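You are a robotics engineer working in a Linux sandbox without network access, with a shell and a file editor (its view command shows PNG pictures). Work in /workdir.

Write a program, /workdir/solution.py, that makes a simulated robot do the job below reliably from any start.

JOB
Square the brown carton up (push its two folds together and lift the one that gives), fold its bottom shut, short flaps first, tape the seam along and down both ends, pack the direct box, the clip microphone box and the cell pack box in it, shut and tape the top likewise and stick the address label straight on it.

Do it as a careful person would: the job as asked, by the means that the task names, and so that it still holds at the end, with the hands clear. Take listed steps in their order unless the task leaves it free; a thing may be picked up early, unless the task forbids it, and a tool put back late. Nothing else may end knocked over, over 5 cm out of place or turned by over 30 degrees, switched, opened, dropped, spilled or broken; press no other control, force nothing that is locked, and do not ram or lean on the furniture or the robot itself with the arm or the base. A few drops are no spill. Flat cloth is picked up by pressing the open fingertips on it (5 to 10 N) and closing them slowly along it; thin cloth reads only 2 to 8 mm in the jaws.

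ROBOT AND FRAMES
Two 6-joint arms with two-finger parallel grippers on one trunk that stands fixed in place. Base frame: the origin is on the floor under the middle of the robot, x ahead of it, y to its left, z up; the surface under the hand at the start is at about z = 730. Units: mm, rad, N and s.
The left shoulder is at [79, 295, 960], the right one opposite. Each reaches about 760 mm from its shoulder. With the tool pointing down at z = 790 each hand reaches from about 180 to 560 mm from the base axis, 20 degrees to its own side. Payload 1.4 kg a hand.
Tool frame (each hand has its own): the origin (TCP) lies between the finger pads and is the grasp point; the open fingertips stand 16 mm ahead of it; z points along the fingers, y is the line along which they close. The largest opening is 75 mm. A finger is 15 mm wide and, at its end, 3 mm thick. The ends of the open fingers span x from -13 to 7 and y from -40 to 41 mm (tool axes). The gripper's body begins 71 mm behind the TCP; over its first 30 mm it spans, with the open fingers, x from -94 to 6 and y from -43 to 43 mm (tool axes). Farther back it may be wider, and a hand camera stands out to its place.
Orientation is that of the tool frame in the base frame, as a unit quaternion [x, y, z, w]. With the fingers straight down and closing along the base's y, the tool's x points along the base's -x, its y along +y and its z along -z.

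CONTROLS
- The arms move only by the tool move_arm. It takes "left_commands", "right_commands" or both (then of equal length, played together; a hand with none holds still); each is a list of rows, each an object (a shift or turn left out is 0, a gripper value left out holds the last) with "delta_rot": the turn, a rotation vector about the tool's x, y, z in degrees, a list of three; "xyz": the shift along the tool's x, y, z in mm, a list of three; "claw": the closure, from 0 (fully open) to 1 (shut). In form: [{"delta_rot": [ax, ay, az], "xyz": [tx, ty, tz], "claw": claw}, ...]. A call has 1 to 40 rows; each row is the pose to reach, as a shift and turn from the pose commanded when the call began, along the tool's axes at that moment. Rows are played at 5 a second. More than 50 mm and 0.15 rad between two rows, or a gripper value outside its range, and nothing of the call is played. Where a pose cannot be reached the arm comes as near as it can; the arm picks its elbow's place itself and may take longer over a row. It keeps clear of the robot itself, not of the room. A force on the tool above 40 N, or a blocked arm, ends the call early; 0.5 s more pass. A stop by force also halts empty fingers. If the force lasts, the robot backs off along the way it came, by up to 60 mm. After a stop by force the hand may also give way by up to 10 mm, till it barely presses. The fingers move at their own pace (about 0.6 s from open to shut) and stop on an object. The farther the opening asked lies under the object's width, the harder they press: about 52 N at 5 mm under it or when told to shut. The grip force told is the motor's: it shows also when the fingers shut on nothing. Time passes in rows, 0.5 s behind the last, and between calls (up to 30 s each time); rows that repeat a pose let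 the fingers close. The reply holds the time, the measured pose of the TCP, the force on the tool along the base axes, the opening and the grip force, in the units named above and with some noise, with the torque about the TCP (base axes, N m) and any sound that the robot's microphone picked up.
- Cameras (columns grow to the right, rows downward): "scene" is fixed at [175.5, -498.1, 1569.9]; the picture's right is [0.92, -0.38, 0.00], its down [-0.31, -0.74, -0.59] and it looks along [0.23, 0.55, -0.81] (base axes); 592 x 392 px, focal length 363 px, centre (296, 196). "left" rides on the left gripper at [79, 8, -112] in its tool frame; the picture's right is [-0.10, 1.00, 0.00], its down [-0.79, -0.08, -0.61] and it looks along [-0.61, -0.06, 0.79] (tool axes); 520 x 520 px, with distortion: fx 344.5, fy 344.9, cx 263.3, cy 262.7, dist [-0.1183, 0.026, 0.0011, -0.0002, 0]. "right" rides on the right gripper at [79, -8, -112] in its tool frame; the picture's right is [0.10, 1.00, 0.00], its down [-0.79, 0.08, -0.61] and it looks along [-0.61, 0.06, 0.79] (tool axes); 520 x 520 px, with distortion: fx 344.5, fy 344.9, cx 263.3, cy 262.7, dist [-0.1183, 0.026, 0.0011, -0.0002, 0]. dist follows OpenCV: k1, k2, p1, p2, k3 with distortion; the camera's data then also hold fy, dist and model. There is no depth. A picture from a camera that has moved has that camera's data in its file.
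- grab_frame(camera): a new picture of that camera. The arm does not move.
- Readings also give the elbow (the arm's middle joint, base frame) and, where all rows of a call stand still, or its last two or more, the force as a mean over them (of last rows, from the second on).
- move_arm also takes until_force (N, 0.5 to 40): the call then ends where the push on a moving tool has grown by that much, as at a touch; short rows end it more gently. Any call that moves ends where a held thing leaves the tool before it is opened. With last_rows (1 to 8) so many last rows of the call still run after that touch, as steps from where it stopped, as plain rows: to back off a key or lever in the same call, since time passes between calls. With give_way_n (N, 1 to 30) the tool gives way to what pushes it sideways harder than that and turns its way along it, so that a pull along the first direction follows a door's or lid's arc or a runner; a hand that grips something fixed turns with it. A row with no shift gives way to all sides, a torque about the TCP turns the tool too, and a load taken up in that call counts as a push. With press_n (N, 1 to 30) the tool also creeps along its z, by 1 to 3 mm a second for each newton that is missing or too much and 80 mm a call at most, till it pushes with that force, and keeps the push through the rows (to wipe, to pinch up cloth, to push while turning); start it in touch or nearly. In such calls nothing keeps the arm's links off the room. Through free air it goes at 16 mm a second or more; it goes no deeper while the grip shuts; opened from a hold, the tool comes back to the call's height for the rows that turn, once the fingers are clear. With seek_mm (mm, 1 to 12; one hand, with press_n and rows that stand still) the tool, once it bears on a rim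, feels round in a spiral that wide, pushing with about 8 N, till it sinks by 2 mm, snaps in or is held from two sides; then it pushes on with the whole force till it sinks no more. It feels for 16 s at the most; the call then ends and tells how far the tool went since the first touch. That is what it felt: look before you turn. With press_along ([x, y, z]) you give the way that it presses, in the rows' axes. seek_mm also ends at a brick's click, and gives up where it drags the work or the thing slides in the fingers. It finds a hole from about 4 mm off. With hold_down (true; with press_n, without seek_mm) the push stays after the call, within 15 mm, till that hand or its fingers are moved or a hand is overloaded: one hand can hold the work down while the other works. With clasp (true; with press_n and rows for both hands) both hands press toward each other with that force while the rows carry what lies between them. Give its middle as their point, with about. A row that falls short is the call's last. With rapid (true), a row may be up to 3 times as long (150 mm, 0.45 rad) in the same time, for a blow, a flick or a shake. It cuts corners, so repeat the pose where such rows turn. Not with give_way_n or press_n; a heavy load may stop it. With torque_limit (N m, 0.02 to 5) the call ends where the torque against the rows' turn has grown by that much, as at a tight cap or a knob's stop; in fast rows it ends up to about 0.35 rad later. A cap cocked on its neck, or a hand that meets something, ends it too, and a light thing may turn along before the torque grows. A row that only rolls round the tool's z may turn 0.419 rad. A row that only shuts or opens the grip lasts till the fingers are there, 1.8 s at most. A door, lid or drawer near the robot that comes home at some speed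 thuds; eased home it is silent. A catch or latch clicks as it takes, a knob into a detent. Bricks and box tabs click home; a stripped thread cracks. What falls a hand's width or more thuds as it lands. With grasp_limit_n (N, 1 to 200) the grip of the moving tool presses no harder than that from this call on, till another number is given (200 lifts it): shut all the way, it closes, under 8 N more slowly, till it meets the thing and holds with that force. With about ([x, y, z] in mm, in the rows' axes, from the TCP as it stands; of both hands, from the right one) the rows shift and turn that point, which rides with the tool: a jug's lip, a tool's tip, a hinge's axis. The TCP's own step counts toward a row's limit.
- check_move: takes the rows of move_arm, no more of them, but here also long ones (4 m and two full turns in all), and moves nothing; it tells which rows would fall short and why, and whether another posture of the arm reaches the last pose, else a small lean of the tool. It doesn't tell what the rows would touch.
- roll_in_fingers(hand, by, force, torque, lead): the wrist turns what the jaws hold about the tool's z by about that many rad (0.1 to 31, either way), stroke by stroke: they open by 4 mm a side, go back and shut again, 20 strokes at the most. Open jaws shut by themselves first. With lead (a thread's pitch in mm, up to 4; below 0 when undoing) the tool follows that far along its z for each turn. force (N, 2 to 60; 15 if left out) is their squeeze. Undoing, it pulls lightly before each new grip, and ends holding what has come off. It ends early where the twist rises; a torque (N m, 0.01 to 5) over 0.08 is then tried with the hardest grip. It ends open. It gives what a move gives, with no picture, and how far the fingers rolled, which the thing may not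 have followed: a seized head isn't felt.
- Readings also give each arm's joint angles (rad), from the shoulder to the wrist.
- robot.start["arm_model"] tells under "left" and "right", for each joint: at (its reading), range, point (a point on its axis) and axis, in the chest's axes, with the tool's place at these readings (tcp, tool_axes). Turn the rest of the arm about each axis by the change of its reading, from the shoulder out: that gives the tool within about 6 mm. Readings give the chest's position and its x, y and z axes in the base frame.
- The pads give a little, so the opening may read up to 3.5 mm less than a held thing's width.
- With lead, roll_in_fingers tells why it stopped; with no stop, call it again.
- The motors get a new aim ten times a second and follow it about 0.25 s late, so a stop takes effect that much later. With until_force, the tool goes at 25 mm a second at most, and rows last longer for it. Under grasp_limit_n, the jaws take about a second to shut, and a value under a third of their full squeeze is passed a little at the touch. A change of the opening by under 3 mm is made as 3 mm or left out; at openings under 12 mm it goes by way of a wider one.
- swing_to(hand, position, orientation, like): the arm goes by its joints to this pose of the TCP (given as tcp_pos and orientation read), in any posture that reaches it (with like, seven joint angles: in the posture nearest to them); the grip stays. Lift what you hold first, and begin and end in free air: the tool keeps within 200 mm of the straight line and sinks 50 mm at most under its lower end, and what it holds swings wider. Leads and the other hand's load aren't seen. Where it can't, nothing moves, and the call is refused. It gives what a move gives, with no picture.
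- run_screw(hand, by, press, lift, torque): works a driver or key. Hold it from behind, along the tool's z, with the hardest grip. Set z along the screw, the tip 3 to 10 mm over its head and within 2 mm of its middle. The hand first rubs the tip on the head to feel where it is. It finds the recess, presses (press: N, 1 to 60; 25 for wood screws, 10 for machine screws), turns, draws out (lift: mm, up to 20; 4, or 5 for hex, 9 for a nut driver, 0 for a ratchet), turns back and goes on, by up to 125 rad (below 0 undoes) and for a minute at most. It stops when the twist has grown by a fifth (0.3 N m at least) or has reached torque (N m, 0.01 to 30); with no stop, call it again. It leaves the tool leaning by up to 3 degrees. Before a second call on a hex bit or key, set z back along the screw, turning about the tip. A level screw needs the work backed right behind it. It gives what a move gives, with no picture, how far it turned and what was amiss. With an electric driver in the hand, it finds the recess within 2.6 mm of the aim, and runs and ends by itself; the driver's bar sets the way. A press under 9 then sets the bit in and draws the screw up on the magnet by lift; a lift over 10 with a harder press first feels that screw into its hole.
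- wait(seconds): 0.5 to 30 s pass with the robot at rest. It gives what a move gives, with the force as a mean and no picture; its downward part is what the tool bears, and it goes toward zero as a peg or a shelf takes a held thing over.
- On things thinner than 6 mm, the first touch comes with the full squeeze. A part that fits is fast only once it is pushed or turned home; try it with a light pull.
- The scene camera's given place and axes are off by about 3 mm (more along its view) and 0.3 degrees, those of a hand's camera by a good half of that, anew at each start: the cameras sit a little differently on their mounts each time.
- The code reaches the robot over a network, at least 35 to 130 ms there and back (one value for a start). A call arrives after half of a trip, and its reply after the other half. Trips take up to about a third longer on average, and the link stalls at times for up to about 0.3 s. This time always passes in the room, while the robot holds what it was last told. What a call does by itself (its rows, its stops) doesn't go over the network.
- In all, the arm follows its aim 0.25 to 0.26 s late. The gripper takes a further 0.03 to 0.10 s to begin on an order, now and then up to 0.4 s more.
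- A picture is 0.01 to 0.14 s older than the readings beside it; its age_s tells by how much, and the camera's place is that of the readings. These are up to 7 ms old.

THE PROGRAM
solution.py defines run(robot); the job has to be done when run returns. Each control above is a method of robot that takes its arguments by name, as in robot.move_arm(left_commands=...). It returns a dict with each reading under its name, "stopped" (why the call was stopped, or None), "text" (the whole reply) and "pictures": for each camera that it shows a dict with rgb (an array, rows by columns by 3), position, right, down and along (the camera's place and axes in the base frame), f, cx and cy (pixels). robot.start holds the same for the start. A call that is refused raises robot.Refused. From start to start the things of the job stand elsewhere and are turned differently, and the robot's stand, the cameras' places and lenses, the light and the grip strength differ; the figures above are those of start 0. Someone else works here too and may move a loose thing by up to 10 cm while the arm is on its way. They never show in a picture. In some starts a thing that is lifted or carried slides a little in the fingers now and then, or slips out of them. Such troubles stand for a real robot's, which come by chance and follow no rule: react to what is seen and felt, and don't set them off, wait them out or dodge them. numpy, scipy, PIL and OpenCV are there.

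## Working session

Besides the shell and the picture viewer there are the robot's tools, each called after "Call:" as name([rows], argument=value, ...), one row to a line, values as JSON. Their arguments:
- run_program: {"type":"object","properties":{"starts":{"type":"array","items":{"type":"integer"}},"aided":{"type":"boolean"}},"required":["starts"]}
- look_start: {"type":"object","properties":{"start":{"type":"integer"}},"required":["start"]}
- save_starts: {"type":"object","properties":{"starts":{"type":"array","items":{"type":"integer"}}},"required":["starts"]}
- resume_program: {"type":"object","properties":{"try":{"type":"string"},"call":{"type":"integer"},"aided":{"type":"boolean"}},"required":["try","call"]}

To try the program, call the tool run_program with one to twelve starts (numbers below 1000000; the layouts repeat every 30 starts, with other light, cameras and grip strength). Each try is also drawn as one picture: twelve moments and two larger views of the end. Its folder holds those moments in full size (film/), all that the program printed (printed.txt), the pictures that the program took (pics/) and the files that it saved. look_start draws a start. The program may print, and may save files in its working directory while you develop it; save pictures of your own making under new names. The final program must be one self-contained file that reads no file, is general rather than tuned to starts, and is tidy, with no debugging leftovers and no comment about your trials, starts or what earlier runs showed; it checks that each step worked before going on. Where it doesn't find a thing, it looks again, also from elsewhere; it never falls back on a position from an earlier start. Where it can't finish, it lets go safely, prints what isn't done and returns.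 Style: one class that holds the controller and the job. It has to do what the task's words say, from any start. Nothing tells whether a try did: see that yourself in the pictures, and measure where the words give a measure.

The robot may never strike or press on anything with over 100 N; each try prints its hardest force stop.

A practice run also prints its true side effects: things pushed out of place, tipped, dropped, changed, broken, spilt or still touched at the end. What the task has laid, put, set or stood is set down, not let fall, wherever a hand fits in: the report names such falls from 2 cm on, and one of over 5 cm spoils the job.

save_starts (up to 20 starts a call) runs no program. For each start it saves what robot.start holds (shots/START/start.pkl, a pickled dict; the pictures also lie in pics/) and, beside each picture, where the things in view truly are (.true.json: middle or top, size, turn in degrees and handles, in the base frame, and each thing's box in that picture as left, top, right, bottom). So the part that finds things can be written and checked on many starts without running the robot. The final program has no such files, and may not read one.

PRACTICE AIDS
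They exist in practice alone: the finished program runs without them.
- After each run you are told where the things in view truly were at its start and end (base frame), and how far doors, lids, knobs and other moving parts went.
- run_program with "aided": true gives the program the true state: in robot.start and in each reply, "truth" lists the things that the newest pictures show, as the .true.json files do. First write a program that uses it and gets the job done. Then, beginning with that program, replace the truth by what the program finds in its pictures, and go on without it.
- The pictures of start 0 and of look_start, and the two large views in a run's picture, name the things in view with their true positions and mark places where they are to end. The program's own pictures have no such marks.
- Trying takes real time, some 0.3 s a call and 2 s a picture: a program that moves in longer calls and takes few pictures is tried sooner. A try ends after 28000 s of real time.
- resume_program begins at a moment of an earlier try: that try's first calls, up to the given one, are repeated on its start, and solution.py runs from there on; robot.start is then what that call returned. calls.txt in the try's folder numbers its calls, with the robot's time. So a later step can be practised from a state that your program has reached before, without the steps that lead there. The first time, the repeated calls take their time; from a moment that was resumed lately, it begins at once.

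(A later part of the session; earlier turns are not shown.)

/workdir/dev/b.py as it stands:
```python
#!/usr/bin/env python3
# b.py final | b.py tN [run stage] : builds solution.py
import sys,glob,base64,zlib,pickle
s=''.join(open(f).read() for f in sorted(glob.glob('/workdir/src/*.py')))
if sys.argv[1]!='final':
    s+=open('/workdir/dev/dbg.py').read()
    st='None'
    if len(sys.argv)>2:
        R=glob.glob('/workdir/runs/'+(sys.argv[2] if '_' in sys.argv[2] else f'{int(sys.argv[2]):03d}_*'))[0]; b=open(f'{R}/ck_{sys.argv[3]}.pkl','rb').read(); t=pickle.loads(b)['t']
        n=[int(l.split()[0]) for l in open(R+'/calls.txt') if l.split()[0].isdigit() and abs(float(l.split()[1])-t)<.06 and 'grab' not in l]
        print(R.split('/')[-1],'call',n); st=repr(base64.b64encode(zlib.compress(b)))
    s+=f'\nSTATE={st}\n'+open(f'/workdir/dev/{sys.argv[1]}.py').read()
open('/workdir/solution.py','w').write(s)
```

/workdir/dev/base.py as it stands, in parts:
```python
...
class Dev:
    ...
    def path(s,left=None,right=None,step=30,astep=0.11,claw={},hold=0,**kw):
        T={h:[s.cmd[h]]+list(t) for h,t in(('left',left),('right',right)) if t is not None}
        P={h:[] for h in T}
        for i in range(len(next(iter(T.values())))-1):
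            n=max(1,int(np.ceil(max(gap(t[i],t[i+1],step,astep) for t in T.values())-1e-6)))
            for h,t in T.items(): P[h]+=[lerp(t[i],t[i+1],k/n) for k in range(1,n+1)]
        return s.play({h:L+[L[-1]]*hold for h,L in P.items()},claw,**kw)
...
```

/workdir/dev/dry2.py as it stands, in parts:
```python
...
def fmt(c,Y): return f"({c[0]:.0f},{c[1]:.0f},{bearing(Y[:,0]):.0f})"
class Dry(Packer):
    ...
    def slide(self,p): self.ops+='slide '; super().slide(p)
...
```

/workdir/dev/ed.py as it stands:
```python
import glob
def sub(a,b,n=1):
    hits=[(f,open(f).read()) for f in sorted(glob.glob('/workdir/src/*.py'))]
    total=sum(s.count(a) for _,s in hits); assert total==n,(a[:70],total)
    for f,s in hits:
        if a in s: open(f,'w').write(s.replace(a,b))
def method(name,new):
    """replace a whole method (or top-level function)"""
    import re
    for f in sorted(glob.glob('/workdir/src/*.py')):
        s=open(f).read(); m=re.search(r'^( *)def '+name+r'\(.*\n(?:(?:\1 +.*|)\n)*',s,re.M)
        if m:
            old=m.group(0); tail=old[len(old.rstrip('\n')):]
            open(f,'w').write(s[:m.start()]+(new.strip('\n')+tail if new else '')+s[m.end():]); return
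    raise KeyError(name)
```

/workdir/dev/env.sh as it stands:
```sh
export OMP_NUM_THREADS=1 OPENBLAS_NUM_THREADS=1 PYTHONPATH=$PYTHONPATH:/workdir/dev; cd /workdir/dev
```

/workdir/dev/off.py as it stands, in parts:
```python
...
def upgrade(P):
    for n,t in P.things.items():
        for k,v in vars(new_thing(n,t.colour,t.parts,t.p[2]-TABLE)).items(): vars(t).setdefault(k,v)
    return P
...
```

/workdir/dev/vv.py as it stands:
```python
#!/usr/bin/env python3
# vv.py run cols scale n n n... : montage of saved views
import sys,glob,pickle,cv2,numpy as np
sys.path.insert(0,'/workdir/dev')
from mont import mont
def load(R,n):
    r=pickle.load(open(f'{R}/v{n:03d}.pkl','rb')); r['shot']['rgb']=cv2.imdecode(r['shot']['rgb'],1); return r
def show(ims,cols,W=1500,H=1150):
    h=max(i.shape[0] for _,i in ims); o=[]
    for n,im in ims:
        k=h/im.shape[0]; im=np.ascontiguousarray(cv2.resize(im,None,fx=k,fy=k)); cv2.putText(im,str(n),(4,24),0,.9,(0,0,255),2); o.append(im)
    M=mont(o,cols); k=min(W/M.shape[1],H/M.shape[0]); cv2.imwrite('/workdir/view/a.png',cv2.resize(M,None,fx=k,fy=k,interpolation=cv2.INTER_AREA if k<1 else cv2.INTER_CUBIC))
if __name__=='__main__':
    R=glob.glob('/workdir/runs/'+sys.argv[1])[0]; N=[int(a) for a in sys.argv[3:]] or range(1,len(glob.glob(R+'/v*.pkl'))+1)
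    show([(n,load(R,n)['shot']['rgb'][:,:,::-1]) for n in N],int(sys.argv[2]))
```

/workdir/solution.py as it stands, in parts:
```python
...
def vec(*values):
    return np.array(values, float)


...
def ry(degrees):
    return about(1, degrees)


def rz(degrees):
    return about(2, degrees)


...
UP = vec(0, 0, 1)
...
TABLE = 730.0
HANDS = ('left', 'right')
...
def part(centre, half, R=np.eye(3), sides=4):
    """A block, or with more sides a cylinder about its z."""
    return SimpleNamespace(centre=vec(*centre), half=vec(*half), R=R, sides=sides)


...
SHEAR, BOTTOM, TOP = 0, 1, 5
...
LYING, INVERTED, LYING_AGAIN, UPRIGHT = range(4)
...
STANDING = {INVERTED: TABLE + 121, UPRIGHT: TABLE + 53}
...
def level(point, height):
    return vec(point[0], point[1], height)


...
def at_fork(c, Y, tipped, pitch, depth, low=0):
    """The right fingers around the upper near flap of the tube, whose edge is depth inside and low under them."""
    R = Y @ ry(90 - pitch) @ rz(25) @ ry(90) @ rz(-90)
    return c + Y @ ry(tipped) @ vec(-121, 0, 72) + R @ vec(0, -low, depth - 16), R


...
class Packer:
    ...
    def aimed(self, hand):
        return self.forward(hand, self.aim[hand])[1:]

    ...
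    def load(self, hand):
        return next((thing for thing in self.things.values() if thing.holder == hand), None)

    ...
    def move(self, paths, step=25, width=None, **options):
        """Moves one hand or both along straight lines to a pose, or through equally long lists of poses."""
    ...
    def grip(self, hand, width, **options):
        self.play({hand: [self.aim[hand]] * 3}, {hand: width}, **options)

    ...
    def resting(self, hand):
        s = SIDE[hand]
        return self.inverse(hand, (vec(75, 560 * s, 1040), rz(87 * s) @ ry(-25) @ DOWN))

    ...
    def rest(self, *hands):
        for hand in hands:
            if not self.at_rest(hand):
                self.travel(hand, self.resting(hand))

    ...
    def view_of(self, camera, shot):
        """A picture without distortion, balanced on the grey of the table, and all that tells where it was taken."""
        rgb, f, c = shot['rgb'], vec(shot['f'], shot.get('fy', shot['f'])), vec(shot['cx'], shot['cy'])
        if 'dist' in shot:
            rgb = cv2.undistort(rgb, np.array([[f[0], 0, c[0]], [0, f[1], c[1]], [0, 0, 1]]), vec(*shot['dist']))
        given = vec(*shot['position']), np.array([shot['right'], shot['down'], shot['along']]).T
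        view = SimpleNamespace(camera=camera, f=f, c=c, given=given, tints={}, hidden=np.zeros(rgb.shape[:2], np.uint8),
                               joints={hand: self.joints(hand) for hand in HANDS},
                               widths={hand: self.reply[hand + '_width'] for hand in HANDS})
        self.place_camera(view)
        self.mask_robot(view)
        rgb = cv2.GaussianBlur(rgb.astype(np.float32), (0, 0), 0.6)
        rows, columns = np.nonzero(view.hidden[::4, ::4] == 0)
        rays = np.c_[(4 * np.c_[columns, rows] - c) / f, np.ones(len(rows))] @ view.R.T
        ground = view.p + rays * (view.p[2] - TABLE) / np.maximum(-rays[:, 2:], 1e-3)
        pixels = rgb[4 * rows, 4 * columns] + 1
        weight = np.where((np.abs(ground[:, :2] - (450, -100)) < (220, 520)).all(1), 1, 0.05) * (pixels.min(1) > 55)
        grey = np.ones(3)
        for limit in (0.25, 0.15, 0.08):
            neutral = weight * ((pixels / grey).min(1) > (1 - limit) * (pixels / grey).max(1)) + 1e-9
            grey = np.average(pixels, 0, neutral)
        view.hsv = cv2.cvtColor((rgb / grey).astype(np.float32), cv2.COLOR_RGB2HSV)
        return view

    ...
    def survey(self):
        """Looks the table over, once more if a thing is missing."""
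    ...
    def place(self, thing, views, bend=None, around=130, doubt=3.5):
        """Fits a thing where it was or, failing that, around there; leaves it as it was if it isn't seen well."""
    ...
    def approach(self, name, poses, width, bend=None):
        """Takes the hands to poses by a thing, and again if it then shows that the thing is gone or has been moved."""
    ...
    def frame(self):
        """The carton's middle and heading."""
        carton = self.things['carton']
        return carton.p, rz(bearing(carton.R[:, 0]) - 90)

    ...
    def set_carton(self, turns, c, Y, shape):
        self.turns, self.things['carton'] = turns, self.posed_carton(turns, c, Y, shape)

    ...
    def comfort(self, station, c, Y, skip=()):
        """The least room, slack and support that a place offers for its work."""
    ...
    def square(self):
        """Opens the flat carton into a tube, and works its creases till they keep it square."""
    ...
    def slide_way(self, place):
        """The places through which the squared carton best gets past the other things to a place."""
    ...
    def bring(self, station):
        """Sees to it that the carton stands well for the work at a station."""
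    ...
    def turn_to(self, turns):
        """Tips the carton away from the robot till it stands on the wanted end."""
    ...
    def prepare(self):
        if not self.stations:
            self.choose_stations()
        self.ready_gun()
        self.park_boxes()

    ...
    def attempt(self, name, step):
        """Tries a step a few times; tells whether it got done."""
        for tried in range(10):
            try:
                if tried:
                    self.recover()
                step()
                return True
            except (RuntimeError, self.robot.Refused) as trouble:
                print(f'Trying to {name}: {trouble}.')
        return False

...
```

```bash
. /workdir/dev/env.sh; ls ../runs/104_start136/pics | tail -8; tail -12 ../runs/104_start136/calls.txt; cat pc.py; cat ../src/f_carton.py
```

```text
078_left.json
078_left.png
084_left.json
084_left.png
093_scene.json
093_scene.png
095_left.json
095_left.png
68 163.2 s move_arm
69 163.3 s grab_frame
70 165.4 s move_arm
71 166.2 s swing_to
72 167.0 s swing_to
73 167.8 s swing_to
74 169.4 s move_arm
75 170.2 s swing_to
76 173.4 s move_arm
77 173.5 s grab_frame
78 176.2 s move_arm
79 176.3 s grab_frame
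#!/usr/bin/env python3
# pc.py cols RUN_START:n,n,... [crop=x0,y0,x1,y1]: montage of the pics/ of a run
from vv import *
ims=[]; crop=None
for a in sys.argv[2:]:
    if a.startswith('crop='): crop=list(map(int,a[5:].split(','))) if a[5:] else None; continue
    r,N=a.split(':'); R='/workdir/runs/'+r.replace('_','_start')
    for n in map(int,N.split(',')):
        im=cv2.imread(glob.glob(f'{R}/pics/{n:03d}_*.png')[0])
        if crop: im=cv2.resize(im[crop[1]:crop[3],crop[0]:crop[2]],None,fx=2,fy=2)
        ims.append((f"{r.split('_')[1]}:{n}",im))
show(ims,int(sys.argv[1]),1400,900)

    # ------------------------------------------------------------------------------------------- squaring

    def seat_in_folds(self):
        """Sets a fingertip's edge into the groove of each fold of the flat carton, with a light touch."""
        self.approach('carton', lambda: {hand: at_fold(hand, *self.frame(), 10, 60) for hand in HANDS}, FOLD_WIDTH)
        c, Y = self.frame()
        lead, ground = {hand: np.zeros(3) for hand in HANDS}, {}

        def at(hand, out, up=0):
            return shifted(at_fold(hand, c, Y, out - 5 * (hand == 'left'), FOLD_HEIGHT[hand] + up), lead[hand])

        def lag():
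            p, R = self.aimed('right')
            return (p + R @ FOLD_SPOT['right'] - self.spot('right', FOLD_SPOT['right'])) @ Y[:, 1]

        for hand in HANDS:
            above = at_fold(hand, c, Y, 11, 12)
            self.move({hand: above}, step=15, hold=1)
            lead[hand] = self.settle(hand, above)
            ground[hand] = self.feel(hand, -UP, FOLD_SPOT[hand], 28)[2] - FOLD_HEEL[hand]
            lead[hand][2] = ground[hand] - TABLE
            self.move({hand: at(hand, 11 + 5 * (hand == 'left'), 6)}, step=5)
        self.move_both(at, (8, 3), (6,), step=3, hold=1)
        lead['right'][2] += ground['right'] + FOLD_HEIGHT['right'] - self.spot('right', FOLD_SPOT['right'])[2]
        free = lag()
        for out in np.arange(3, -14, -1.5):
            self.move_both(at, (out,), hold=1)
            if lag() > free + 2:
                return {hand: self.spot(hand, FOLD_SPOT[hand]) for hand in HANDS}
        raise RuntimeError('the fingers do not meet the folds')

    def raise_fold(self):
        """Pushes the folds together, lifts the right one and leads it up; gives where the right wall stands."""
        edge = self.seat_in_folds()
        Y = self.frame()[1]
        along = Y[:, 1]
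        foot = level(edge['right'], TABLE + 4) + 143 * along

        def pressing(hand, point, force):
            return self.pushing(hand, tip_at(point, Y @ rx(FOLD_LEAN[hand]) @ DOWN, FOLD_SPOT[hand]), (point, force))

        def backing(force, down):
            return pressing('left', edge['left'] - FLEX * force * along, -force * along - down * UP)

        def squeezing(hand, force):
            if hand == 'left':
                return backing(force, 2 + 0.1 * force)
            up = np.interp(force, (3, 10), (0, 12))
            return pressing(hand, edge[hand] + (FLEX * force + up ** 2 / 690) * along + up * UP, force * along)

        def raising(hand, shear):
            force = np.interp(shear, (20, 37, 65, 90), (16, 9, 5, 3.5))
            if hand == 'left':
                return backing(force, 1.5)
            rise = 2 * cos(shear) - np.interp(shear, (15, 90), (0, 4))
            point = foot + Y @ rx(-shear) @ vec(0, -141, -2) + rise * UP
            return pressing(hand, point, Y @ rx(0.41 * shear) @ vec(0, force, 0))

        def check_resistance():
            if (edge['left'] - self.spot('left', FOLD_SPOT['left'])) @ along > 20:
                raise RuntimeError('the carton has slipped from the fingers')

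        for force in (3, 6, 10, 14, 17):
            self.move_both(squeezing, (force,), step=4, hold=1)
            check_resistance()
        for shears in ((12, 18, 24), (30, 36, 42, 48), range(54, 91, 6)):
            self.move_both(raising, *zip(shears), step=10, hold=1)
            check_resistance()
            self.set_carton(LYING, foot + (100 - 70 * cos(shears[-1])) * along, Y, np.r_[shears[-1], np.zeros(8)])
        return foot

    def overfold(self, foot, Y, start, farthest, seconds):
        """Leads the top of the right wall to an angle, holds it there and leads it back to upright."""
        def bearing_down(shear, down, ahead):
            pose, point = in_notch(foot, Y, shear)
            return self.pushing('right', pose, (point, ahead * Y[:, 1] - down * UP))

        ahead = 2 * np.sign(farthest - start)
        self.move({'right': [bearing_down(a, 6, ahead) for a in np.linspace(start, farthest, 6)]}, step=10)
        self.dwell(seconds)
        self.move({'right': [bearing_down(a, 4, 0) for a in np.linspace(farthest, 89, 8)]}, step=10, hold=2)
        above = in_notch(foot, Y, 89, 10)[0]
        self.move({'right': [above, shifted(above, Y @ vec(0, -80, 20))]}, hold=2)
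        self.set_carton(LYING, foot + 100 * Y[:, 1], Y, np.r_[90, np.zeros(8)])

    def square(self):
        """Opens the flat carton into a tube, and works its creases till they keep it square."""
        if self.things['carton'].shape[SHEAR] < 20:
            self.move_flat_carton()
            foot, Y = self.raise_fold(), self.frame()[1]
            pose, point = in_notch(foot, Y, 95)
            self.move({'right': self.pushing('right', pose, (point, Y @ vec(0, 2, -6)))})
            self.move({'left': [at_fold('left', foot + 26 * Y[:, 1], Y, out, up) for out, up in ((30, 15), (130, 60))]})
            with self.keeping('right'):
                self.rest('left')
            self.overfold(foot, Y, 95, 135, 12)
        for seconds, tolerance in ((25, 4.5), (30, 6), (None, 9)):
            shear = self.look('carton', [10] + [2] * 8).shape[SHEAR]
            if abs(shear - 90) < tolerance:
                return
            if seconds:
                c, Y = self.frame()
                foot = level(c, TABLE + 4) - (100 - 70 * cos(shear)) * Y[:, 1]
                self.travel('right', in_notch(foot, Y, shear + 1, 35)[0], FOLD_WIDTH['right'])
                self.move({'right': in_notch(foot, Y, shear + 1, 5)[0]}, step=10)
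                self.overfold(foot, Y, shear + 1, *((135, seconds) if shear < 90 else (140 - shear, 2)))
        raise RuntimeError('the carton is not square')

    # ------------------------------------------------------------------------------- turning and sliding it

    def open_end(self):
        """Where the flaps that point up, or toward the robot, begin in the carton's shape."""
        return BOTTOM if self.turns in (LYING, INVERTED) else TOP

    def tip_by_flap(self, place):
        """Stands the lying tube on its far end at a place, by the upper flap of its near end."""
        self.rest('left')
        self.approach('carton', lambda: {'right': at_fork(*self.frame(), 0, 58, -35, 5)}, {'right': 45})
        (c, Y), foot = self.frame(), STANDING[self.turns + 1] - TABLE
        self.move({'right': at_fork(c, Y, 0, 58, 28, 5)}, step=10, hold=1)
        self.move({'right': [at_fork(hinged_at(c, Y, foot, a), Y, a, 58, 28, min(5 + 1.3 * a, 18))
                             for a in (4, 10, 17, 24, 32)]}, step=12, hold=1)
        start = hinged_at(c, Y, foot, 32)
        self.move({'right': [at_fork(start, Y, 32, 58, 28, low) for low in np.linspace(14, 0, 5)]},
                  width={'right': np.linspace(37, 0, 5)}, hold=3, grasp_limit_n=15)
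        if self.reply['right_width'] < 1:
            raise RuntimeError('the flap is not between the fingers')
        way = []
        for share in np.linspace(0, 1, 8)[1:]:
            tipped = 32 + 58 * share
            middle, heading = blend((start, Y), place, min(1, 1.5 * share))
            height = hinged_at(c, Y, foot, tipped)[2] + 10 * min(1, 4 * share)
            way.append(at_fork(level(middle, height), heading, tipped, 90 - tipped, 28))
        self.move({'right': way}, hold=1)
        self.move({'right': at_fork(level(place[0], TABLE + foot + 1), place[1], 90, 0, 28)}, step=4, hold=1)
        self.grip('right', 30)
        self.set_carton(self.turns + 1, *place, self.things['carton'].shape)
        p, R = self.aimed('right')
        self.move({'right': (p + 52 * UP, place[1] @ ry(-20) @ place[1].T @ R)}, step=15, hold=1)
        self.rest('right')

    def clasping(self, hand, point, Y, pitch, force, out=0):
        """The aim for a hand that presses the carton's end wall beside a point of its middle plane."""
        inward = -SIDE[hand] * Y[:, 1]
        pose = astride(hand, point, Y, pitch, out - FLEX * force)
        return self.pushing(hand, pose, (point - 104 * inward, force * (inward + 0.05 * UP)))

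    def clasp_point(self, c, Y):
        return level(c, CLASP[self.turns][1]) + CLASP[self.turns][0] * Y[:, 0]

    def clasp(self, force):
        """Takes the carton between the hands."""
        pitch = CLASP[self.turns][2]

        def before(hand, out, up):
            c, Y = self.frame()
            return astride(hand, self.clasp_point(c, Y) + Y @ vec(-0.3 * out, 0, up), Y, pitch, out)

        self.approach('carton', lambda: {hand: before(hand, 22, 80) for hand in HANDS}, dict.fromkeys(HANDS, WIDEST))
        self.move_both(before, (16, 0))
        self.move_both(before, (3, 0), step=10)
        self.move_both(self.clasping, (self.clasp_point(*self.frame()), self.frame()[1], pitch, force), step=6, hold=1)

    def tip_by_clasp(self, place):
        """Lays the standing carton down away from the robot, with its middle at a place.

        The hands turn it most of the way in the air. It comes down while it goes forward, so that the table
        drags its lower edge the way it has to turn.
        """
        self.clasp(10)
        (c, Y), end = self.frame(), level(place[0], TABLE + 118)
        start, way = self.clasp_point(c, Y), []
        for tipped in np.linspace(0, 72, 13):
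            point, heading = blend((start, Y), (end - 50 * place[1][:, 0], place[1]), tipped / 72)
            height = TABLE + (start[2] - TABLE) * cos(tipped) + 118 * sin(tipped) + min(18, 3 * tipped)
            way.append((level(point, height), heading, CLASP[self.turns][2] - tipped, 10))
        Y = place[1]
        way += [(end + Y @ vec(x, 0, z), Y, -10, 10) for x, z in ((-30, 34), (-12, 14))]
        self.move_both(self.clasping, *way, step=12, hold=1)
        self.move_both(self.clasping, (end, Y, -10, 10), step=5, hold=1)
        self.move_both(self.clasping, (end, Y, -10, 0), step=6)
        self.set_carton((self.turns + 1) % 4, *place, self.things['carton'].shape)
        self.move_both(self.clasping, (end + 10 * UP, Y, 0, 0, 25), (end + 70 * UP, Y, 10, 0, 40), step=15)

    def slide_way(self, place):
        """The places through which the squared carton best gets past the other things to a place."""
        start = self.frame()

        def lane(x, *shares):
            return [(vec(x, *c[1:]), Y) for c, Y in (blend(start, place, share) for share in shares)]

        def worth(way):
            cost = 0
            for a, b in zip([start] + way, way):
                length = np.linalg.norm((a[0] - b[0])[:2])
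                shares = np.linspace(0, 1, 2 + int(length / 12))
                room = vec(*[self.comfort('slide', *blend(a, b, share)) for share in shares])
                cost += length * (1 + (np.maximum(20 - room, 0) / 6) ** 2).mean()
            return -cost

        nearest = min(start[0][0], place[0][0])
        lanes = [lane(nearest - back, *shares) for back in (0, 15, 35)
                 for shares in ((0, 1), (0.25, 1), (0.5, 1), (0, 0.75), (0, 0.5))]
        return max([stops + [place] for stops in [[]] + lanes], key=worth)

    def slide(self, place):
        """Slides the squared carton to a place."""
        way = self.slide_way(place)
        self.clasp(8)
        pitch, end, Y = CLASP[self.turns][2], self.clasp_point(*place), place[1]
        self.move_both(self.clasping, *[(self.clasp_point(c, A), A, pitch, 8) for c, A in way], step=15, hold=1)
        self.move_both(self.clasping, (end, Y, pitch, 0), step=6)
        self.set_carton(self.turns, *place, self.things['carton'].shape)
        self.move_both(self.clasping, (end, Y, pitch, 0, 16), (end + Y @ vec(-7, 0, 80), Y, pitch, 0, 22))

    def bring(self, station):
        """Sees to it that the carton stands well for the work at a station."""
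        place = self.stations[station]
        for allowance in (0, 0, 4, 8):
            self.look('carton')
            c, Y = self.frame()
            near = np.linalg.norm((c - place[0])[:2]) < 8 and angle_between(Y, place[1]) < 3
            if near or self.comfort(station, c, Y) > min(self.comfort(station, *place) - 4, 8) - allowance:
                return
            self.slide(place)
        raise RuntimeError('the carton does not come to its place')

    def turn_to(self, turns):
        """Tips the carton away from the robot till it stands on the wanted end."""
        c, Y = self.stations['tape']
        while self.turns != turns:
            if self.comfort('turn', *self.frame()) < -8:
                self.slide((c, Y))
            if self.turns in STANDING:
                self.tip_by_clasp((c + 15 * Y[:, 0], Y))
            else:
                self.tip_by_flap((c, Y))
            self.find_carton()

    # ------------------------------------------------------------------------------------------------ flaps

    def folding(self, contact):
        """A function that gives a hand's aim for pushing a flap with a force."""
        c, Y = self.frame()

        def aim(hand, angle, force=0, radius=56, out=0, up=0):
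            pose, point, way = contact(hand, c + up * UP, Y, angle, radius, out)
            return self.pushing(hand, pose, (point, force * way))
        return aim

    def lagging(self, hand, contact, angle):
        """How far a hand has stayed short of a flap's place at an angle."""
        pose, point, way = contact(hand, *self.frame(), angle)
        return (point - compose(self.pose(hand), compose(invert(pose), (point, pose[1])))[0]) @ way

    def set_flaps(self, first, angle):
        shape = self.things['carton'].shape.copy()
        shape[first:first + 2] = angle
        self.things['carton'].shape = shape

    def fold_short_flaps(self):
        """Folds the short flaps far in and holds them there, so that they spring back no farther than level."""
        first = self.open_end()
        angle = self.things['carton'].shape[first:first + 2].min()
        start = (0, 0, 35, 65) if angle < -10 else (min(angle, 55), 0, 56, 25)
        self.approach('carton', lambda: {hand: self.folding(on_short_flap)(hand, *start) for hand in HANDS},
                      dict.fromkeys(HANDS, 0))
        aim = self.folding(on_short_flap)
        self.move_both(aim, *[(0, 2, 40, 15)] * bool(angle < -10), (start[0], 1), step=10, hold=1)
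        self.move_both(aim, *[(a, min(5, 2 + a / 4)) for a in np.linspace(start[0], 145, 20)[1:]], step=10, hold=2)
        self.dwell(20)
        folded = min(self.lagging(hand, on_short_flap, 145) for hand in HANDS) < 7
        self.move_both(aim, *zip(np.linspace(130, 55, 6)), step=20)
        self.set_flaps(first, 85 if folded else 60)
        self.move({hand: shifted(self.aimed(hand), self.frame()[1] @ vec(0, 50 * SIDE[hand], 65)) for hand in HANDS})
        if not folded:
            raise RuntimeError('the short flaps do not go in')

    def fold_long_flaps(self):
        """Folds the long flaps shut and holds them there; they then stay more than half way down."""
        self.approach('carton', lambda: {hand: self.folding(on_long_flap)(hand, 0, 0, 56, 30, 25) for hand in HANDS},
                      dict.fromkeys(HANDS, 0))
        aim, (c, Y) = self.folding(on_long_flap), self.frame()

        def leaving(hand, x, y, z):
            return tip_at(c + Y @ vec(SIDE[hand] * x, SIDE[hand] * y, z), Y @ sideways(hand, 52, 8))

        self.move_both(aim, (0, 0, 56, 18))
        self.move_both(aim, (0, 0, 56, 2), step=8, hold=1)
        for angles in (range(6, 43, 6), range(46, 96, 7)):
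            self.move_both(aim, *[(a, min(6, 1 + a / 4)) for a in angles], step=10, hold=2)
            if max(self.lagging(hand, on_long_flap, angles[-1]) for hand in HANDS) > 8:
                self.move_both(aim, *zip(np.linspace(angles[-1], 0, 5)), (0, 0, 56, 18), (0, 0, 56, 30, 25), step=15)
                self.set_flaps(self.open_end(), 70)
                raise RuntimeError('a long flap catches on a short one')
        self.dwell(15)
        self.move_both(leaving, (28, 15, 110), step=10)
        self.set_flaps(self.open_end() + 2, 53)
        self.move_both(leaving, (0, 110, 125))

    def bend_flaps_out(self):
        """Bends the short flaps of the top outward, to make room for the hand."""
        self.approach('carton', lambda: {hand: self.folding(inside_short_flap)(hand, 0, 0, 55, 22, 45)
                                         for hand in HANDS}, dict.fromkeys(HANDS, 50))
        aim = self.folding(inside_short_flap)
        self.move_both(aim, (0, 0, 55, 22))
        self.move_both(aim, (0, 0, 55, 2), step=8)
        self.move_both(aim, *[(a, min(4, 1 + a / 5)) for a in np.linspace(5, 75, 8)], step=10, hold=3)
        self.move_both(aim, *zip(np.linspace(65, 25, 5)), (25, 0, 100, 10, 20), step=15)
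        self.set_flaps(TOP, -37)
        self.rest('right')
        if self.look('carton', [1] * 5 + [12, 12, 3, 3]).shape[TOP:TOP + 2].max() > -15:
            raise RuntimeError('a short flap is still in the way')
```

View /workdir/runs/104_start138/film.png

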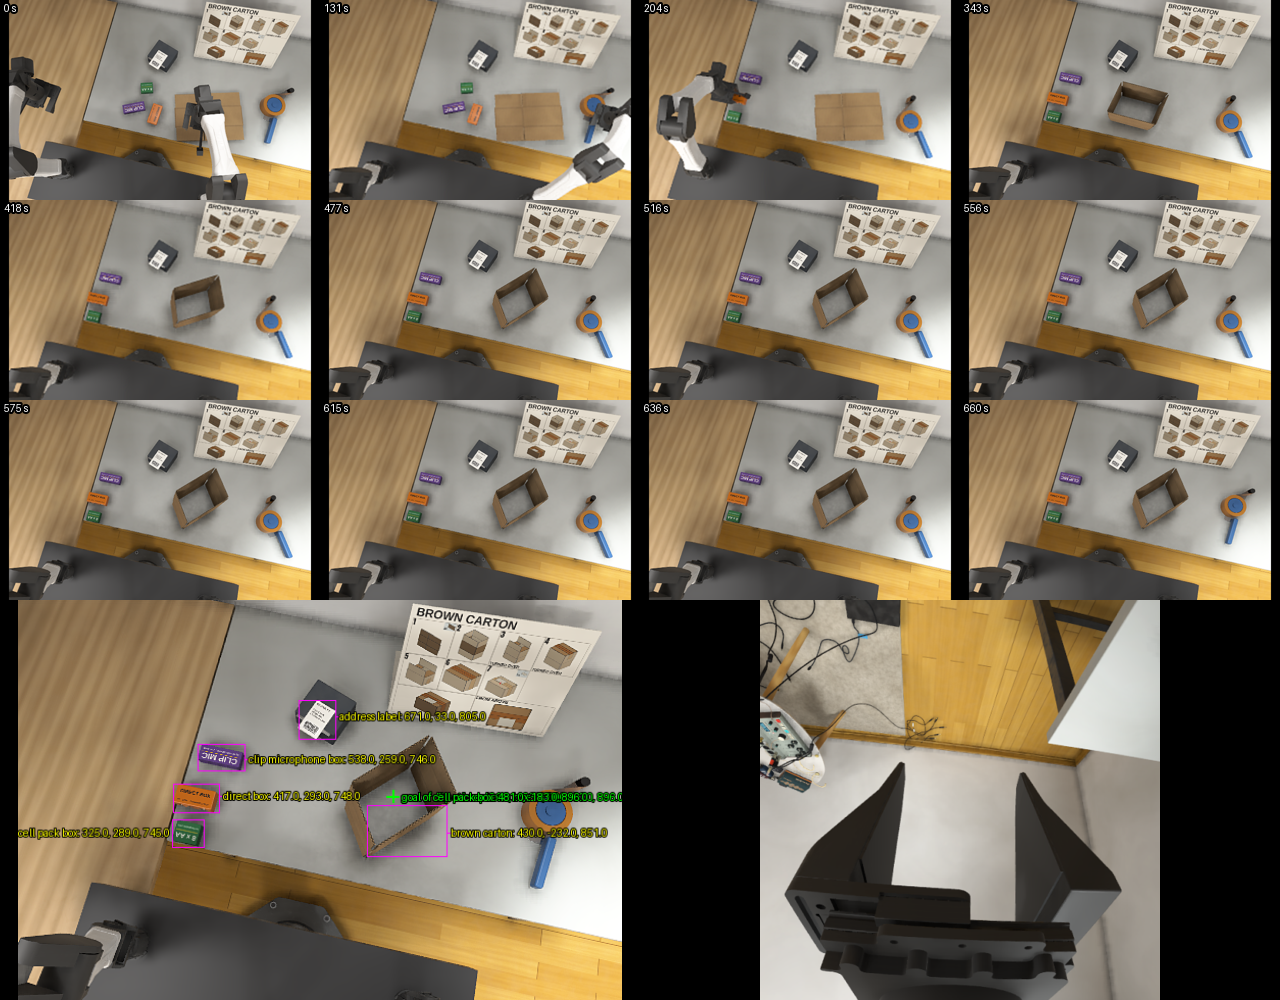

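```bash
. /workdir/dev/env.sh; cat > e_c.py <<'EOF'
from ed import *
sub('''        rows, columns = np.nonzero(view.hidden[::4, ::4] == 0)
''','''        rows, columns = np.nonzero((view.hidden[::4, ::4] == 0) | view.hidden[::4, ::4].all())
''')
sub('''            except (RuntimeError, self.robot.Refused) as trouble:
''','''            except (RuntimeError, ArithmeticError, LookupError, ValueError, self.robot.Refused) as trouble:
''')
EOF
python3 e_c.py; python3 b.py final; python3 -c "import ast;ast.parse(open('/workdir/solution.py').read())"
R=../runs/104_start138; awk '$2>300 && $2<480' $R/calls.txt | awk '{printf "%s:%s%s ",$1,$2,substr($4,1,1)}'; echo; grep -c grab $R/calls.txt; ls $R/pics | grep png | grep scene | tr '\n' ' ' | sed 's/_scene.png//g'
python3 - <<'EOF'
import glob,os
R='/workdir/runs/104_start138'
g=[l.split() for l in open(R+'/calls.txt')]
P=sorted(os.path.basename(f)[:-4] for f in glob.glob(R+'/pics/*.png')); G=[x for x in g if x[3]=='grab_frame']
P=[p for p in P if not p.startswith('000')]
print(len(P),len(G)); print([(p,x[1]) for p,x in zip(P,G) if 'scene' in p and 320<float(x[1])<480])
EOF
```

```text
175:310.4w 176:314.4m 177:316.3m 178:316.4g 179:316.4g 180:321.8m 181:321.8g 182:321.9g 183:324.1m 184:328.3m 185:330.4m 186:333.9m 187:335.3m 188:336.6m 189:338.2m 190:343.3m 191:343.4g 192:343.5g 193:350.4m 194:355.4m 195:355.4g 196:355.5g 197:355.5g 198:357.2m 199:358.1m 200:360.1m 201:361.0m 202:362.6m 203:364.1m 204:364.1g 205:364.2g 206:364.3g 207:366.3m 208:367.5m 209:367.5g 210:367.6g 211:367.7g 212:369.1m 213:370.1m 214:372.0m 215:373.4m 216:374.9m 217:376.6m 218:376.6g 219:376.6g 220:376.7g 221:379.0m 222:380.3m 223:380.4g 224:380.4g 225:380.5g 226:381.9m 227:382.9m 228:384.8m 229:386.6m 230:388.1m 231:389.7m 232:389.7g 233:389.8g 234:389.8g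 235:393.0m 236:395.2m 237:395.3g 238:395.3g 239:395.4g 240:396.9m 241:397.9m 242:399.8m 243:401.8m 244:403.3m 245:405.0m 246:405.7s 247:407.8m 248:408.5s 249:413.1m 250:417.5m 251:417.6g 252:417.8g 253:418.0g 254:427.0m 255:432.8m 256:432.8g 257:432.9g 258:432.9g 259:434.4m 260:435.7m 261:437.7m 262:440.4m 263:442.0m 264:443.5m 265:443.6g 266:443.6g 267:443.7g 268:445.9m 269:446.0g 270:450.6m 271:453.5m 272:453.6g 273:456.8m 274:456.8g 275:466.9m 276:467.6s 277:469.7m 278:470.4s 279:476.8m 280:476.9g 281:477.0g 282:477.2g 
127
000 004 028 054 058 073 078 093 096 110 113 129 131 135 142 147 202 205 216 217 220 229 234 243 248 257 262 277 278 279 282 291 300 306 307 308 314 315 316 322 323 324 330 331 332 338 339 340 346 347 348 354 355 356 362 363 364 372 374 388 390 127 127
[('205_scene', '321.8'), ('216_scene', '343.4'), ('217_scene', '343.5'), ('220_scene', '355.4'), ('229_scene', '364.1'), ('234_scene', '367.5'), ('243_scene', '376.6'), ('248_scene', '380.4'), ('257_scene', '389.7'), ('262_scene', '395.3'), ('277_scene', '417.6'), ('278_scene', '417.8'), ('279_scene', '418.0'), ('282_scene', '432.8'), ('291_scene', '443.6'), ('300_scene', '456.8'), ('306_scene', '476.9'), ('307_scene', '477.0'), ('308_scene', '477.2')]
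```

```bash
. /workdir/dev/env.sh; python3 pc.py 4 crop=220,90,500,300 104_138:205,217,220,229,243,257,277,291; sed -n '/def comfort/,/^    def choose/p' ../src/d_stations.py | head -70
```

```text
    def comfort(self, station, c, Y, skip=()):
        """The least room, slack and support that a place offers for its work."""
        keys, cartons = self.rehearsal(station, c, Y)
        skip = ('table', 'carton', *BOXES, *skip)
        eases = [self.ease(hand, poses, width, skip + ('gun',) * bool(load), load).min()
                 for hand, poses, width, load in keys]
        for carton in cartons:
            eases += [gap_between(parts_of(carton), self.obstacles(skip)) - 8 * (station == 'slide'),
                      self.on_table(carton.p[None]) - (65 if station == 'square' else 55)]
        if station == 'pack':
            eases.append(self.on_table(c[None] + vec(0, 245, 0)))
        return min(eases)

    def best_place(self, station, wanted, skip=(), enough=18):
        """The most comfortable place for a station, and of good ones the nearest to the wanted x, y and yaw."""
        @cache
        def worth(x):
            comfort = self.comfort(station, level(x, TABLE), rz(x[2]), skip)
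            return min(comfort, enough) - 0.03 * np.linalg.norm((x - wanted) * (1, 1, 3))

        def climb(x):
            steps = [(*step, 0) for step in itertools.product((0, -1, 1), repeat=2)] + [(0, 0, 1 / 3), (0, 0, -1 / 3)]
            for size in (18, 18, 9, 9):
                x = max((tuple(x + size * vec(*step)) for step in steps), key=worth)
            return x

        starts = sorted((tuple(wanted + (dx, dy, 0)) for dx in (0, -36, 36) for dy in (0, -54, 54)), key=worth)
        best = max(map(climb, starts[-1 if worth(starts[-1]) > 10 else -3:]), key=worth)
        return level(best, TABLE), rz(best[2])

    def choose_stations(self):
```

View /workdir/view/a.png

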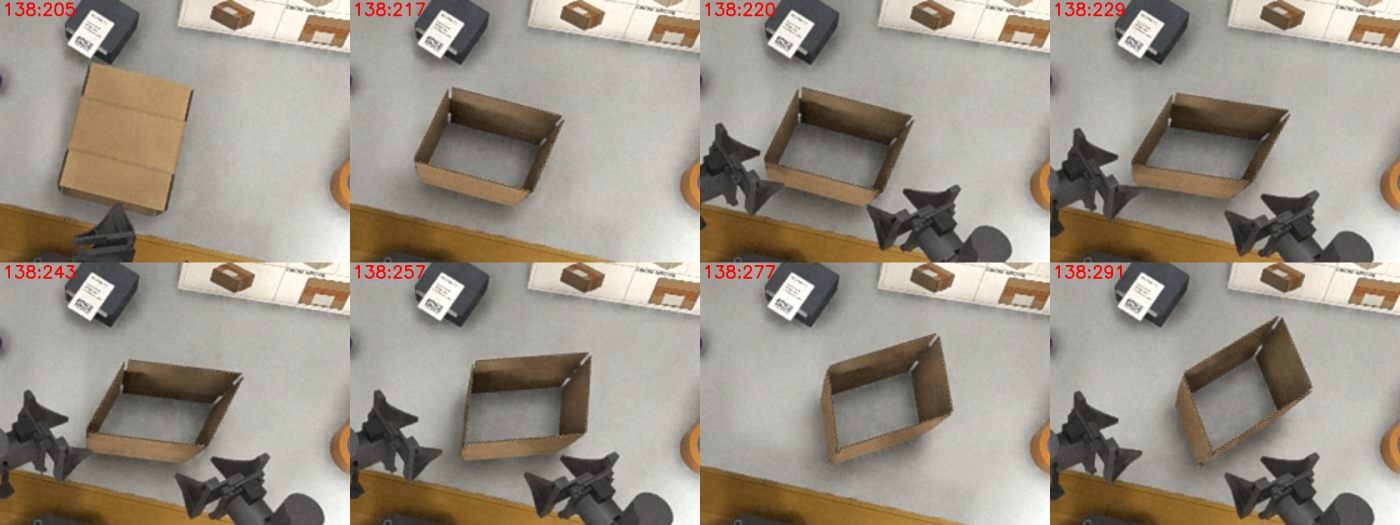

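```bash
. /workdir/dev/env.sh; cat > e_d.py <<'EOF'
from ed import *
sub('''        self.move({'right': way}, hold=1)
        self.move({'right': at_fork(level(place[0], TABLE + foot + 1), place[1], 90, 0, 28)}, step=4, hold=1)
        self.grip('right', 30)
        self.set_carton(self.turns + 1, *place, self.things['carton'].shape)
        p, R = self.aimed('right')
        self.move({'right': (p + 52 * UP, place[1] @ ry(-20) @ place[1].T @ R)}, step=15, hold=1)
        self.rest('right')
''','''        self.move({'right': way}, hold=1)
        self.release_flap(self.turns + 1, *place)

    def release_flap(self, turns, c, Y):
        """Stands the tube that hangs by its far flap at a place, and takes the hand away."""
        self.move({'right': at_fork(level(c, STANDING[turns] + 1), Y, 90, 0, 28)}, step=4, hold=1)
        self.grip('right', 30)
        self.set_carton(turns, c, Y, self.things['carton'].shape)
        p, R = self.aimed('right')
        self.move({'right': (p + 52 * UP, Y @ ry(-20) @ Y.T @ R)}, step=15, hold=1)
        self.rest('right')

    def is_open_tube(self):
        """Whether the carton stands with all its flaps unfolded, so that a clasp would push it askew."""
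        return self.turns == INVERTED and self.things['carton'].shape[BOTTOM + 2:BOTTOM + 4].max() < 20

    def shift_by_flap(self, place):
        """Takes the standing tube to a place by its far flap."""
        way = self.slide_way(place)
        self.rest('left')
        self.approach('carton', lambda: {'right': at_fork(*self.frame(), 90, 20, -25)}, {'right': 45})
        c, Y = self.frame()
        self.move({'right': [at_fork(c, Y, 90, 10, 0), at_fork(c, Y, 90, 0, 28)]}, step=10, hold=1)
        self.grip('right', 0, grasp_limit_n=15)
        if self.reply['right_width'] < 1:
            raise RuntimeError('the flap is not between the fingers')
        self.move({'right': [at_fork(level(middle, c[2] + 10), heading, 90, 0, 28)
                             for middle, heading in [(c, Y)] + way]}, step=12, hold=1)
        self.release_flap(INVERTED, *place)
''')
sub('''        place = self.stations[station]
        for allowance in (0, 0, 4, 8):
''','''        place = self.stations[station]
        for allowance in (8, 8, 10, 12) if self.is_open_tube() else (0, 0, 4, 8):
''')
sub('''                return
            self.slide(place)
        raise RuntimeError('the carton does not come to its place')''','''                return
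            if self.is_open_tube():
                self.shift_by_flap(place)
            else:
                self.slide(place)
        raise RuntimeError('the carton does not come to its place')''')
sub('''"""Whether the carton stands with all its flaps unfolded, so that a clasp would push it askew."""''','''"""Whether the carton stands bottom up with its long flaps unfolded; a clasp would then push it askew."""''')
EOF
python3 e_d.py; python3 b.py final; awk 'length>120' ../solution.py
cat > dry4.py <<'EOF'
from dry2 import *
R='/workdir/runs/S_start78'
class Rb: start=pickle.load(open(R+'/start.pkl','rb')); Refused=KeyError
P=Dry(Rb); P.worst={}; P.ops=''; P.reply={**P.reply,'right_width':3,'left_width':3,'left_gripper_force':0,'right_gripper_force':0}
P.error,P.things,P.table,T=pickle.load(open(R+'/survey.pkl','rb')); P.unseen=[part(P.table.p+P.table.R@vec(780,0,0),(100,1500,900),P.table.R)]
upgrade(P); P.aim={h:P.resting(h) for h in HANDS}; P.prepare(); P.square(); P.turn_to(INVERTED); c,Y=P.stations['tape']; print(fmt(c,Y),P.comfort('tape',c,Y),P.worst)
for d in ((0,0,0),(8,0,0),(-8,0,0),(0,8,0),(0,-8,0),(0,0,4),(0,0,-4),(30,-30,15),(-30,30,-15),(50,-60,40)):
    P.set_carton(INVERTED,c+vec(d[0],d[1],0),rz(d[2])@Y,P.things['carton'].shape); P.worst={}; k=P.comfort('tape',*P.frame())
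    try: P.bring('tape'); o='ok'
    except RuntimeError as e: o=e
    print(d,round(k),o,{k:round(v) for k,v in P.worst.items() if v<8},len(P.worst))
EOF
timeout 80 python3 dry4.py; for s in 130 131 132 133 134 135; do stat -c '%y' ../runs/104_start$s/solution.py ../runs/104_start$s/film.png | cut -c12-19 | tr '\n' ' '; echo; done
```

```text
(413,-128,-3) 2.566231065019423 {'take:rs': np.float64(33.80222094080648), 'take:arms': 99, 'take:rc': np.float64(54.09925835511217), 'set_down:rs': np.float64(38.2958338540991), 'set_down:arms': 99, 'set_down:rc': np.float64(54.09925835511217), '-:arms': 99, 'take:ls': np.float64(28.391337186040857), 'take:lc': np.float64(30.940342645847117), 'set_down:ls': np.float64(37.022936330673815), 'set_down:lc': np.float64(35.920809217799004), 'drag:ls': np.float64(43.72928693779636), 'drag:arms': 99, 'drag:rs': np.float64(55.82601860480869), 'drag:lc': np.float64(51.358429384236274), 'drag:rc': np.float64(54.09925835511217), 'raise_fold:ls': np.float64(73.14651076429658), 'raise_fold:arms': 99, 'raise_fold:rs': np.float64(48.35574401495805), 'raise_fold:lc': np.float64(51.358429384236274), 'raise_fold:rc': np.float64(54.09925835511217), 'square:rs': np.float64(55.20760850903203), 'square:rc': np.float64(54.09925835511217), 'square:arms': 99, 'square:ls': np.float64(78.35670674804682), 'square:lc': np.float64(51.358429384236274), 'overfold:rs': np.float64(29.28534292993418), 'overfold:rc': np.float64(54.09925835511217), 'overfold:arms': 99, 'tip_by_flap:rs': np.float64(21.753541254266224), 'tip_by_flap:arms': 99, 'tip_by_flap:rc': np.float64(48.774696873318504)}
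(0, 0, 0) 3 ok {} 0
(8, 0, 0) -1 ok {} 0
(-8, 0, 0) -1 ok {} 0
(0, 8, 0) 0 ok {} 0
(0, -8, 0) 2 ok {} 0
(0, 0, 4) -8 ok {} 0
(0, 0, -4) -14 ok {} 3
(30, -30, 15) -43 ok {'-:rs': -22} 3
(-30, 30, -15) -66 ok {} 3
(50, -60, 40) -135 the right hand cannot reach [ 517. -141.  971.] {'-:rs': -44} 3
20:18:05 00:00:00 
20:18:05 00:00:00 
20:17:54 00:00:00 
20:17:54 00:00:00 
20:18:18 00:00:00 
20:18:17 00:00:00 
```

Call:
run_program(starts=[168,166])

```text
start 168: the program ran to its end; ended at 1266 s after 686 calls; force stops 0; side effects: none; picture: runs/105_start168/film.png
truly, at the start (base frame, mm): brown carton middle [435.0, -209.0, 732.0], turned -76.0 degrees; direct box middle [402.0, -9.0, 748.0], turned 173.0 degrees; brown carton inside top [392.0, -220.0, 803.0], turned -76.0 degrees; clip microphone box middle [413.0, 102.0, 746.0], turned 113.0 degrees; cell pack box middle [528.0, 62.0, 745.0], turned 106.0 degrees; address label middle [671.0, 33.0, 805.0], turned -111.0 degrees; brown carton left bottom flap middle [348.0, -200.0, 738.0], turned to 0.0 degrees (shut 90.0, open 0.0); brown carton front bottom flap middle [351.0, -230.0, 732.0], turned to 0.0 degrees (shut 90.0, open 0.0); brown carton left wall middle [428.0, -180.0, 738.0], turned to 2.0 degrees (shut 90.0, open 0.0); brown carton back bottom flap middle [385.0, -366.0, 741.0], turned to 0.0 degrees (shut 90.0, open 0.0); brown carton back wall middle [469.0, -345.0, 741.0], turned to 178.0 degrees (shut 90.0, open 0.0); brown carton left top flap middle [508.0, -160.0, 738.0], turned to 0.0 degrees (shut 90.0, open 0.0); brown carton front top flap middle [519.0, -188.0, 732.0], turned to 0.0 degrees (shut 90.0, open 0.0); brown carton back top flap middle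 [553.0, -324.0, 741.0], turned to 0.0 degrees (shut 90.0, open 0.0)
truly, at the end (base frame, mm): brown carton middle [511.0, -117.0, 782.0], turned -90.0 degrees; address label middle [398.0, -120.0, 835.0], turned 179.0 degrees
truly, parts that move: brown carton left bottom flap turns from 90 (shut) to 0 (open) degrees: 0 at the start, 0 to 148.4 on the way, 89.8 at the end; brown carton front bottom flap turns from 90 (shut) to 0 (open) degrees: 0 at the start, 0 to 90.3 on the way, 90.1 at the end; brown carton left wall turns from 90 (shut) to 0 (open) degrees: 2 at the start, 2 to 135 on the way, 88.3 at the end; brown carton back bottom flap turns from 90 (shut) to 0 (open) degrees: 0 at the start, -1.4 to 90.3 on the way, 90 at the end; brown carton back wall turns from 90 (shut) to 0 (open) degrees: 178 at the start, 45 to 178 on the way, 91.7 at the end; brown carton left top flap turns from 90 (shut) to 0 (open) degrees: 0 at the start, -74.4 to 147.1 on the way, 90 at the end; brown carton front top flap turns from 90 (shut) to 0 (open) degrees: 0 at the start, -1.4 to 90.3 on the way, 90.2 at the end; brown carton back top flap turns from 90 (shut) to 0 (open) degrees: 0 at the start, 0 to 90.3 on the way, 90.3 at the end
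Trying to shut and tape the top: a move was stopped: stopped in row 31 (right hand): the held thing left the tool; the commanded pose is now the measured one.
The label is 0 degrees off the line of the seam.
The carton is packed, shut, taped and labelled.

start 166: the program ran to its end; ended at 1304 s after 658 calls; force stops 0; side effects: none; picture: runs/105_start166/film.png
truly, at the start (base frame, mm): brown carton middle [438.0, -86.0, 732.0], turned -90.0 degrees; direct box middle [439.0, 210.0, 748.0], turned 133.0 degrees; brown carton inside top [393.0, -86.0, 803.0], turned -90.0 degrees; clip microphone box middle [405.0, 83.0, 746.0], turned -1.0 degrees; cell pack box middle [526.0, 56.0, 745.0], turned -176.0 degrees; address label middle [621.0, 104.0, 805.0], turned -90.0 degrees; brown carton front bottom flap middle [352.0, -86.0, 732.0], turned to 0.0 degrees (shut 90.0, open 0.0); brown carton left bottom flap middle [356.0, -56.0, 738.0], turned to 0.0 degrees (shut 90.0, open 0.0); brown carton back bottom flap middle [352.0, -226.0, 741.0], turned to 0.0 degrees (shut 90.0, open 0.0); brown carton left wall middle [438.0, -56.0, 738.0], turned to 2.0 degrees (shut 90.0, open 0.0); brown carton back wall middle [438.0, -226.0, 741.0], turned to 178.0 degrees (shut 90.0, open 0.0); brown carton right wall middle [438.0, -256.0, 734.0], turned to 2.0 degrees (shut 90.0, open 0.0); brown carton left top flap middle [520.0, -56.0, 738.0], turned to 0.0 degrees (shut 90.0, open 0.0); brown carton front top flap middle [524.0, -86.0, 732.0], turned to 0.0 degrees (shut 90.0, open 0.0); brown carton back top flap middle [524.0, -226.0, 741.0], turned to 0.0 degrees (shut 90.0, open 0.0); label feeder middle [659.0, 104.0, 767.0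], turned -90.0 degrees
truly, at the end (base frame, mm): brown carton middle [512.0, -126.0, 782.0], turned -94.0 degrees; address label middle [403.0, -126.0, 835.0], turned 176.0 degrees
truly, parts that move: brown carton front bottom flap turns from 90 (shut) to 0 (open) degrees: 0 at the start, 0 to 90.3 on the way, 90 at the end; brown carton left bottom flap turns from 90 (shut) to 0 (open) degrees: 0 at the start, 0 to 148.7 on the way, 89.7 at the end; brown carton back bottom flap turns from 90 (shut) to 0 (open) degrees: 0 at the start, -1.4 to 90.3 on the way, 90 at the end; brown carton left wall turns from 90 (shut) to 0 (open) degrees: 2 at the start, 2 to 135 on the way, 88.4 at the end; brown carton back wall turns from 90 (shut) to 0 (open) degrees: 178 at the start, 45 to 178 on the way, 91.6 at the end; brown carton right wall turns from 90 (shut) to 0 (open) degrees: 2 at the start, 2 to 135 on the way, 88.4 at the end; brown carton left top flap turns from 90 (shut) to 0 (open) degrees: 0 at the start, -74.9 to 148.6 on the way, 90.1 at the end; brown carton front top flap turns from 90 (shut) to 0 (open) degrees: 0 at the start, -1.4 to 90.4 on the way, 90.3 at the end
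Trying to shut and tape the top: a long flap catches on a short one.
Trying to shut and tape the top: a long flap catches on a short one.
The label is 1 degrees off the line of the seam.
The carton is packed, shut, taped and labelled.
```

```bash
. /workdir/dev/env.sh; cp ../solution.py ../final_105.py; cmp ../solution.py ../runs/105_start168/solution.py && echo same; cat ends.py
```

```text
same
from vv import *
ims=[]
for s in (141,143,*range(120,130)):
    F=sorted(glob.glob(f'/workdir/runs/102_start{s}/film/*.png')); a,b=cv2.imread(F[0]),cv2.imread(F[-1])
    g=cv2.cvtColor(a,cv2.COLOR_BGR2HSV); m=((abs(g[...,0].astype(int)-107)<10)&(g[...,1]>110)).astype('u1')
    cv2.drawContours(b,[c for c in cv2.findContours(m,0,1)[0] if cv2.contourArea(c)>60],-1,(0,0,255),1)
    ims.append((str(s),b[20:400,110:640]))
show(ims,4,1600,900)
```

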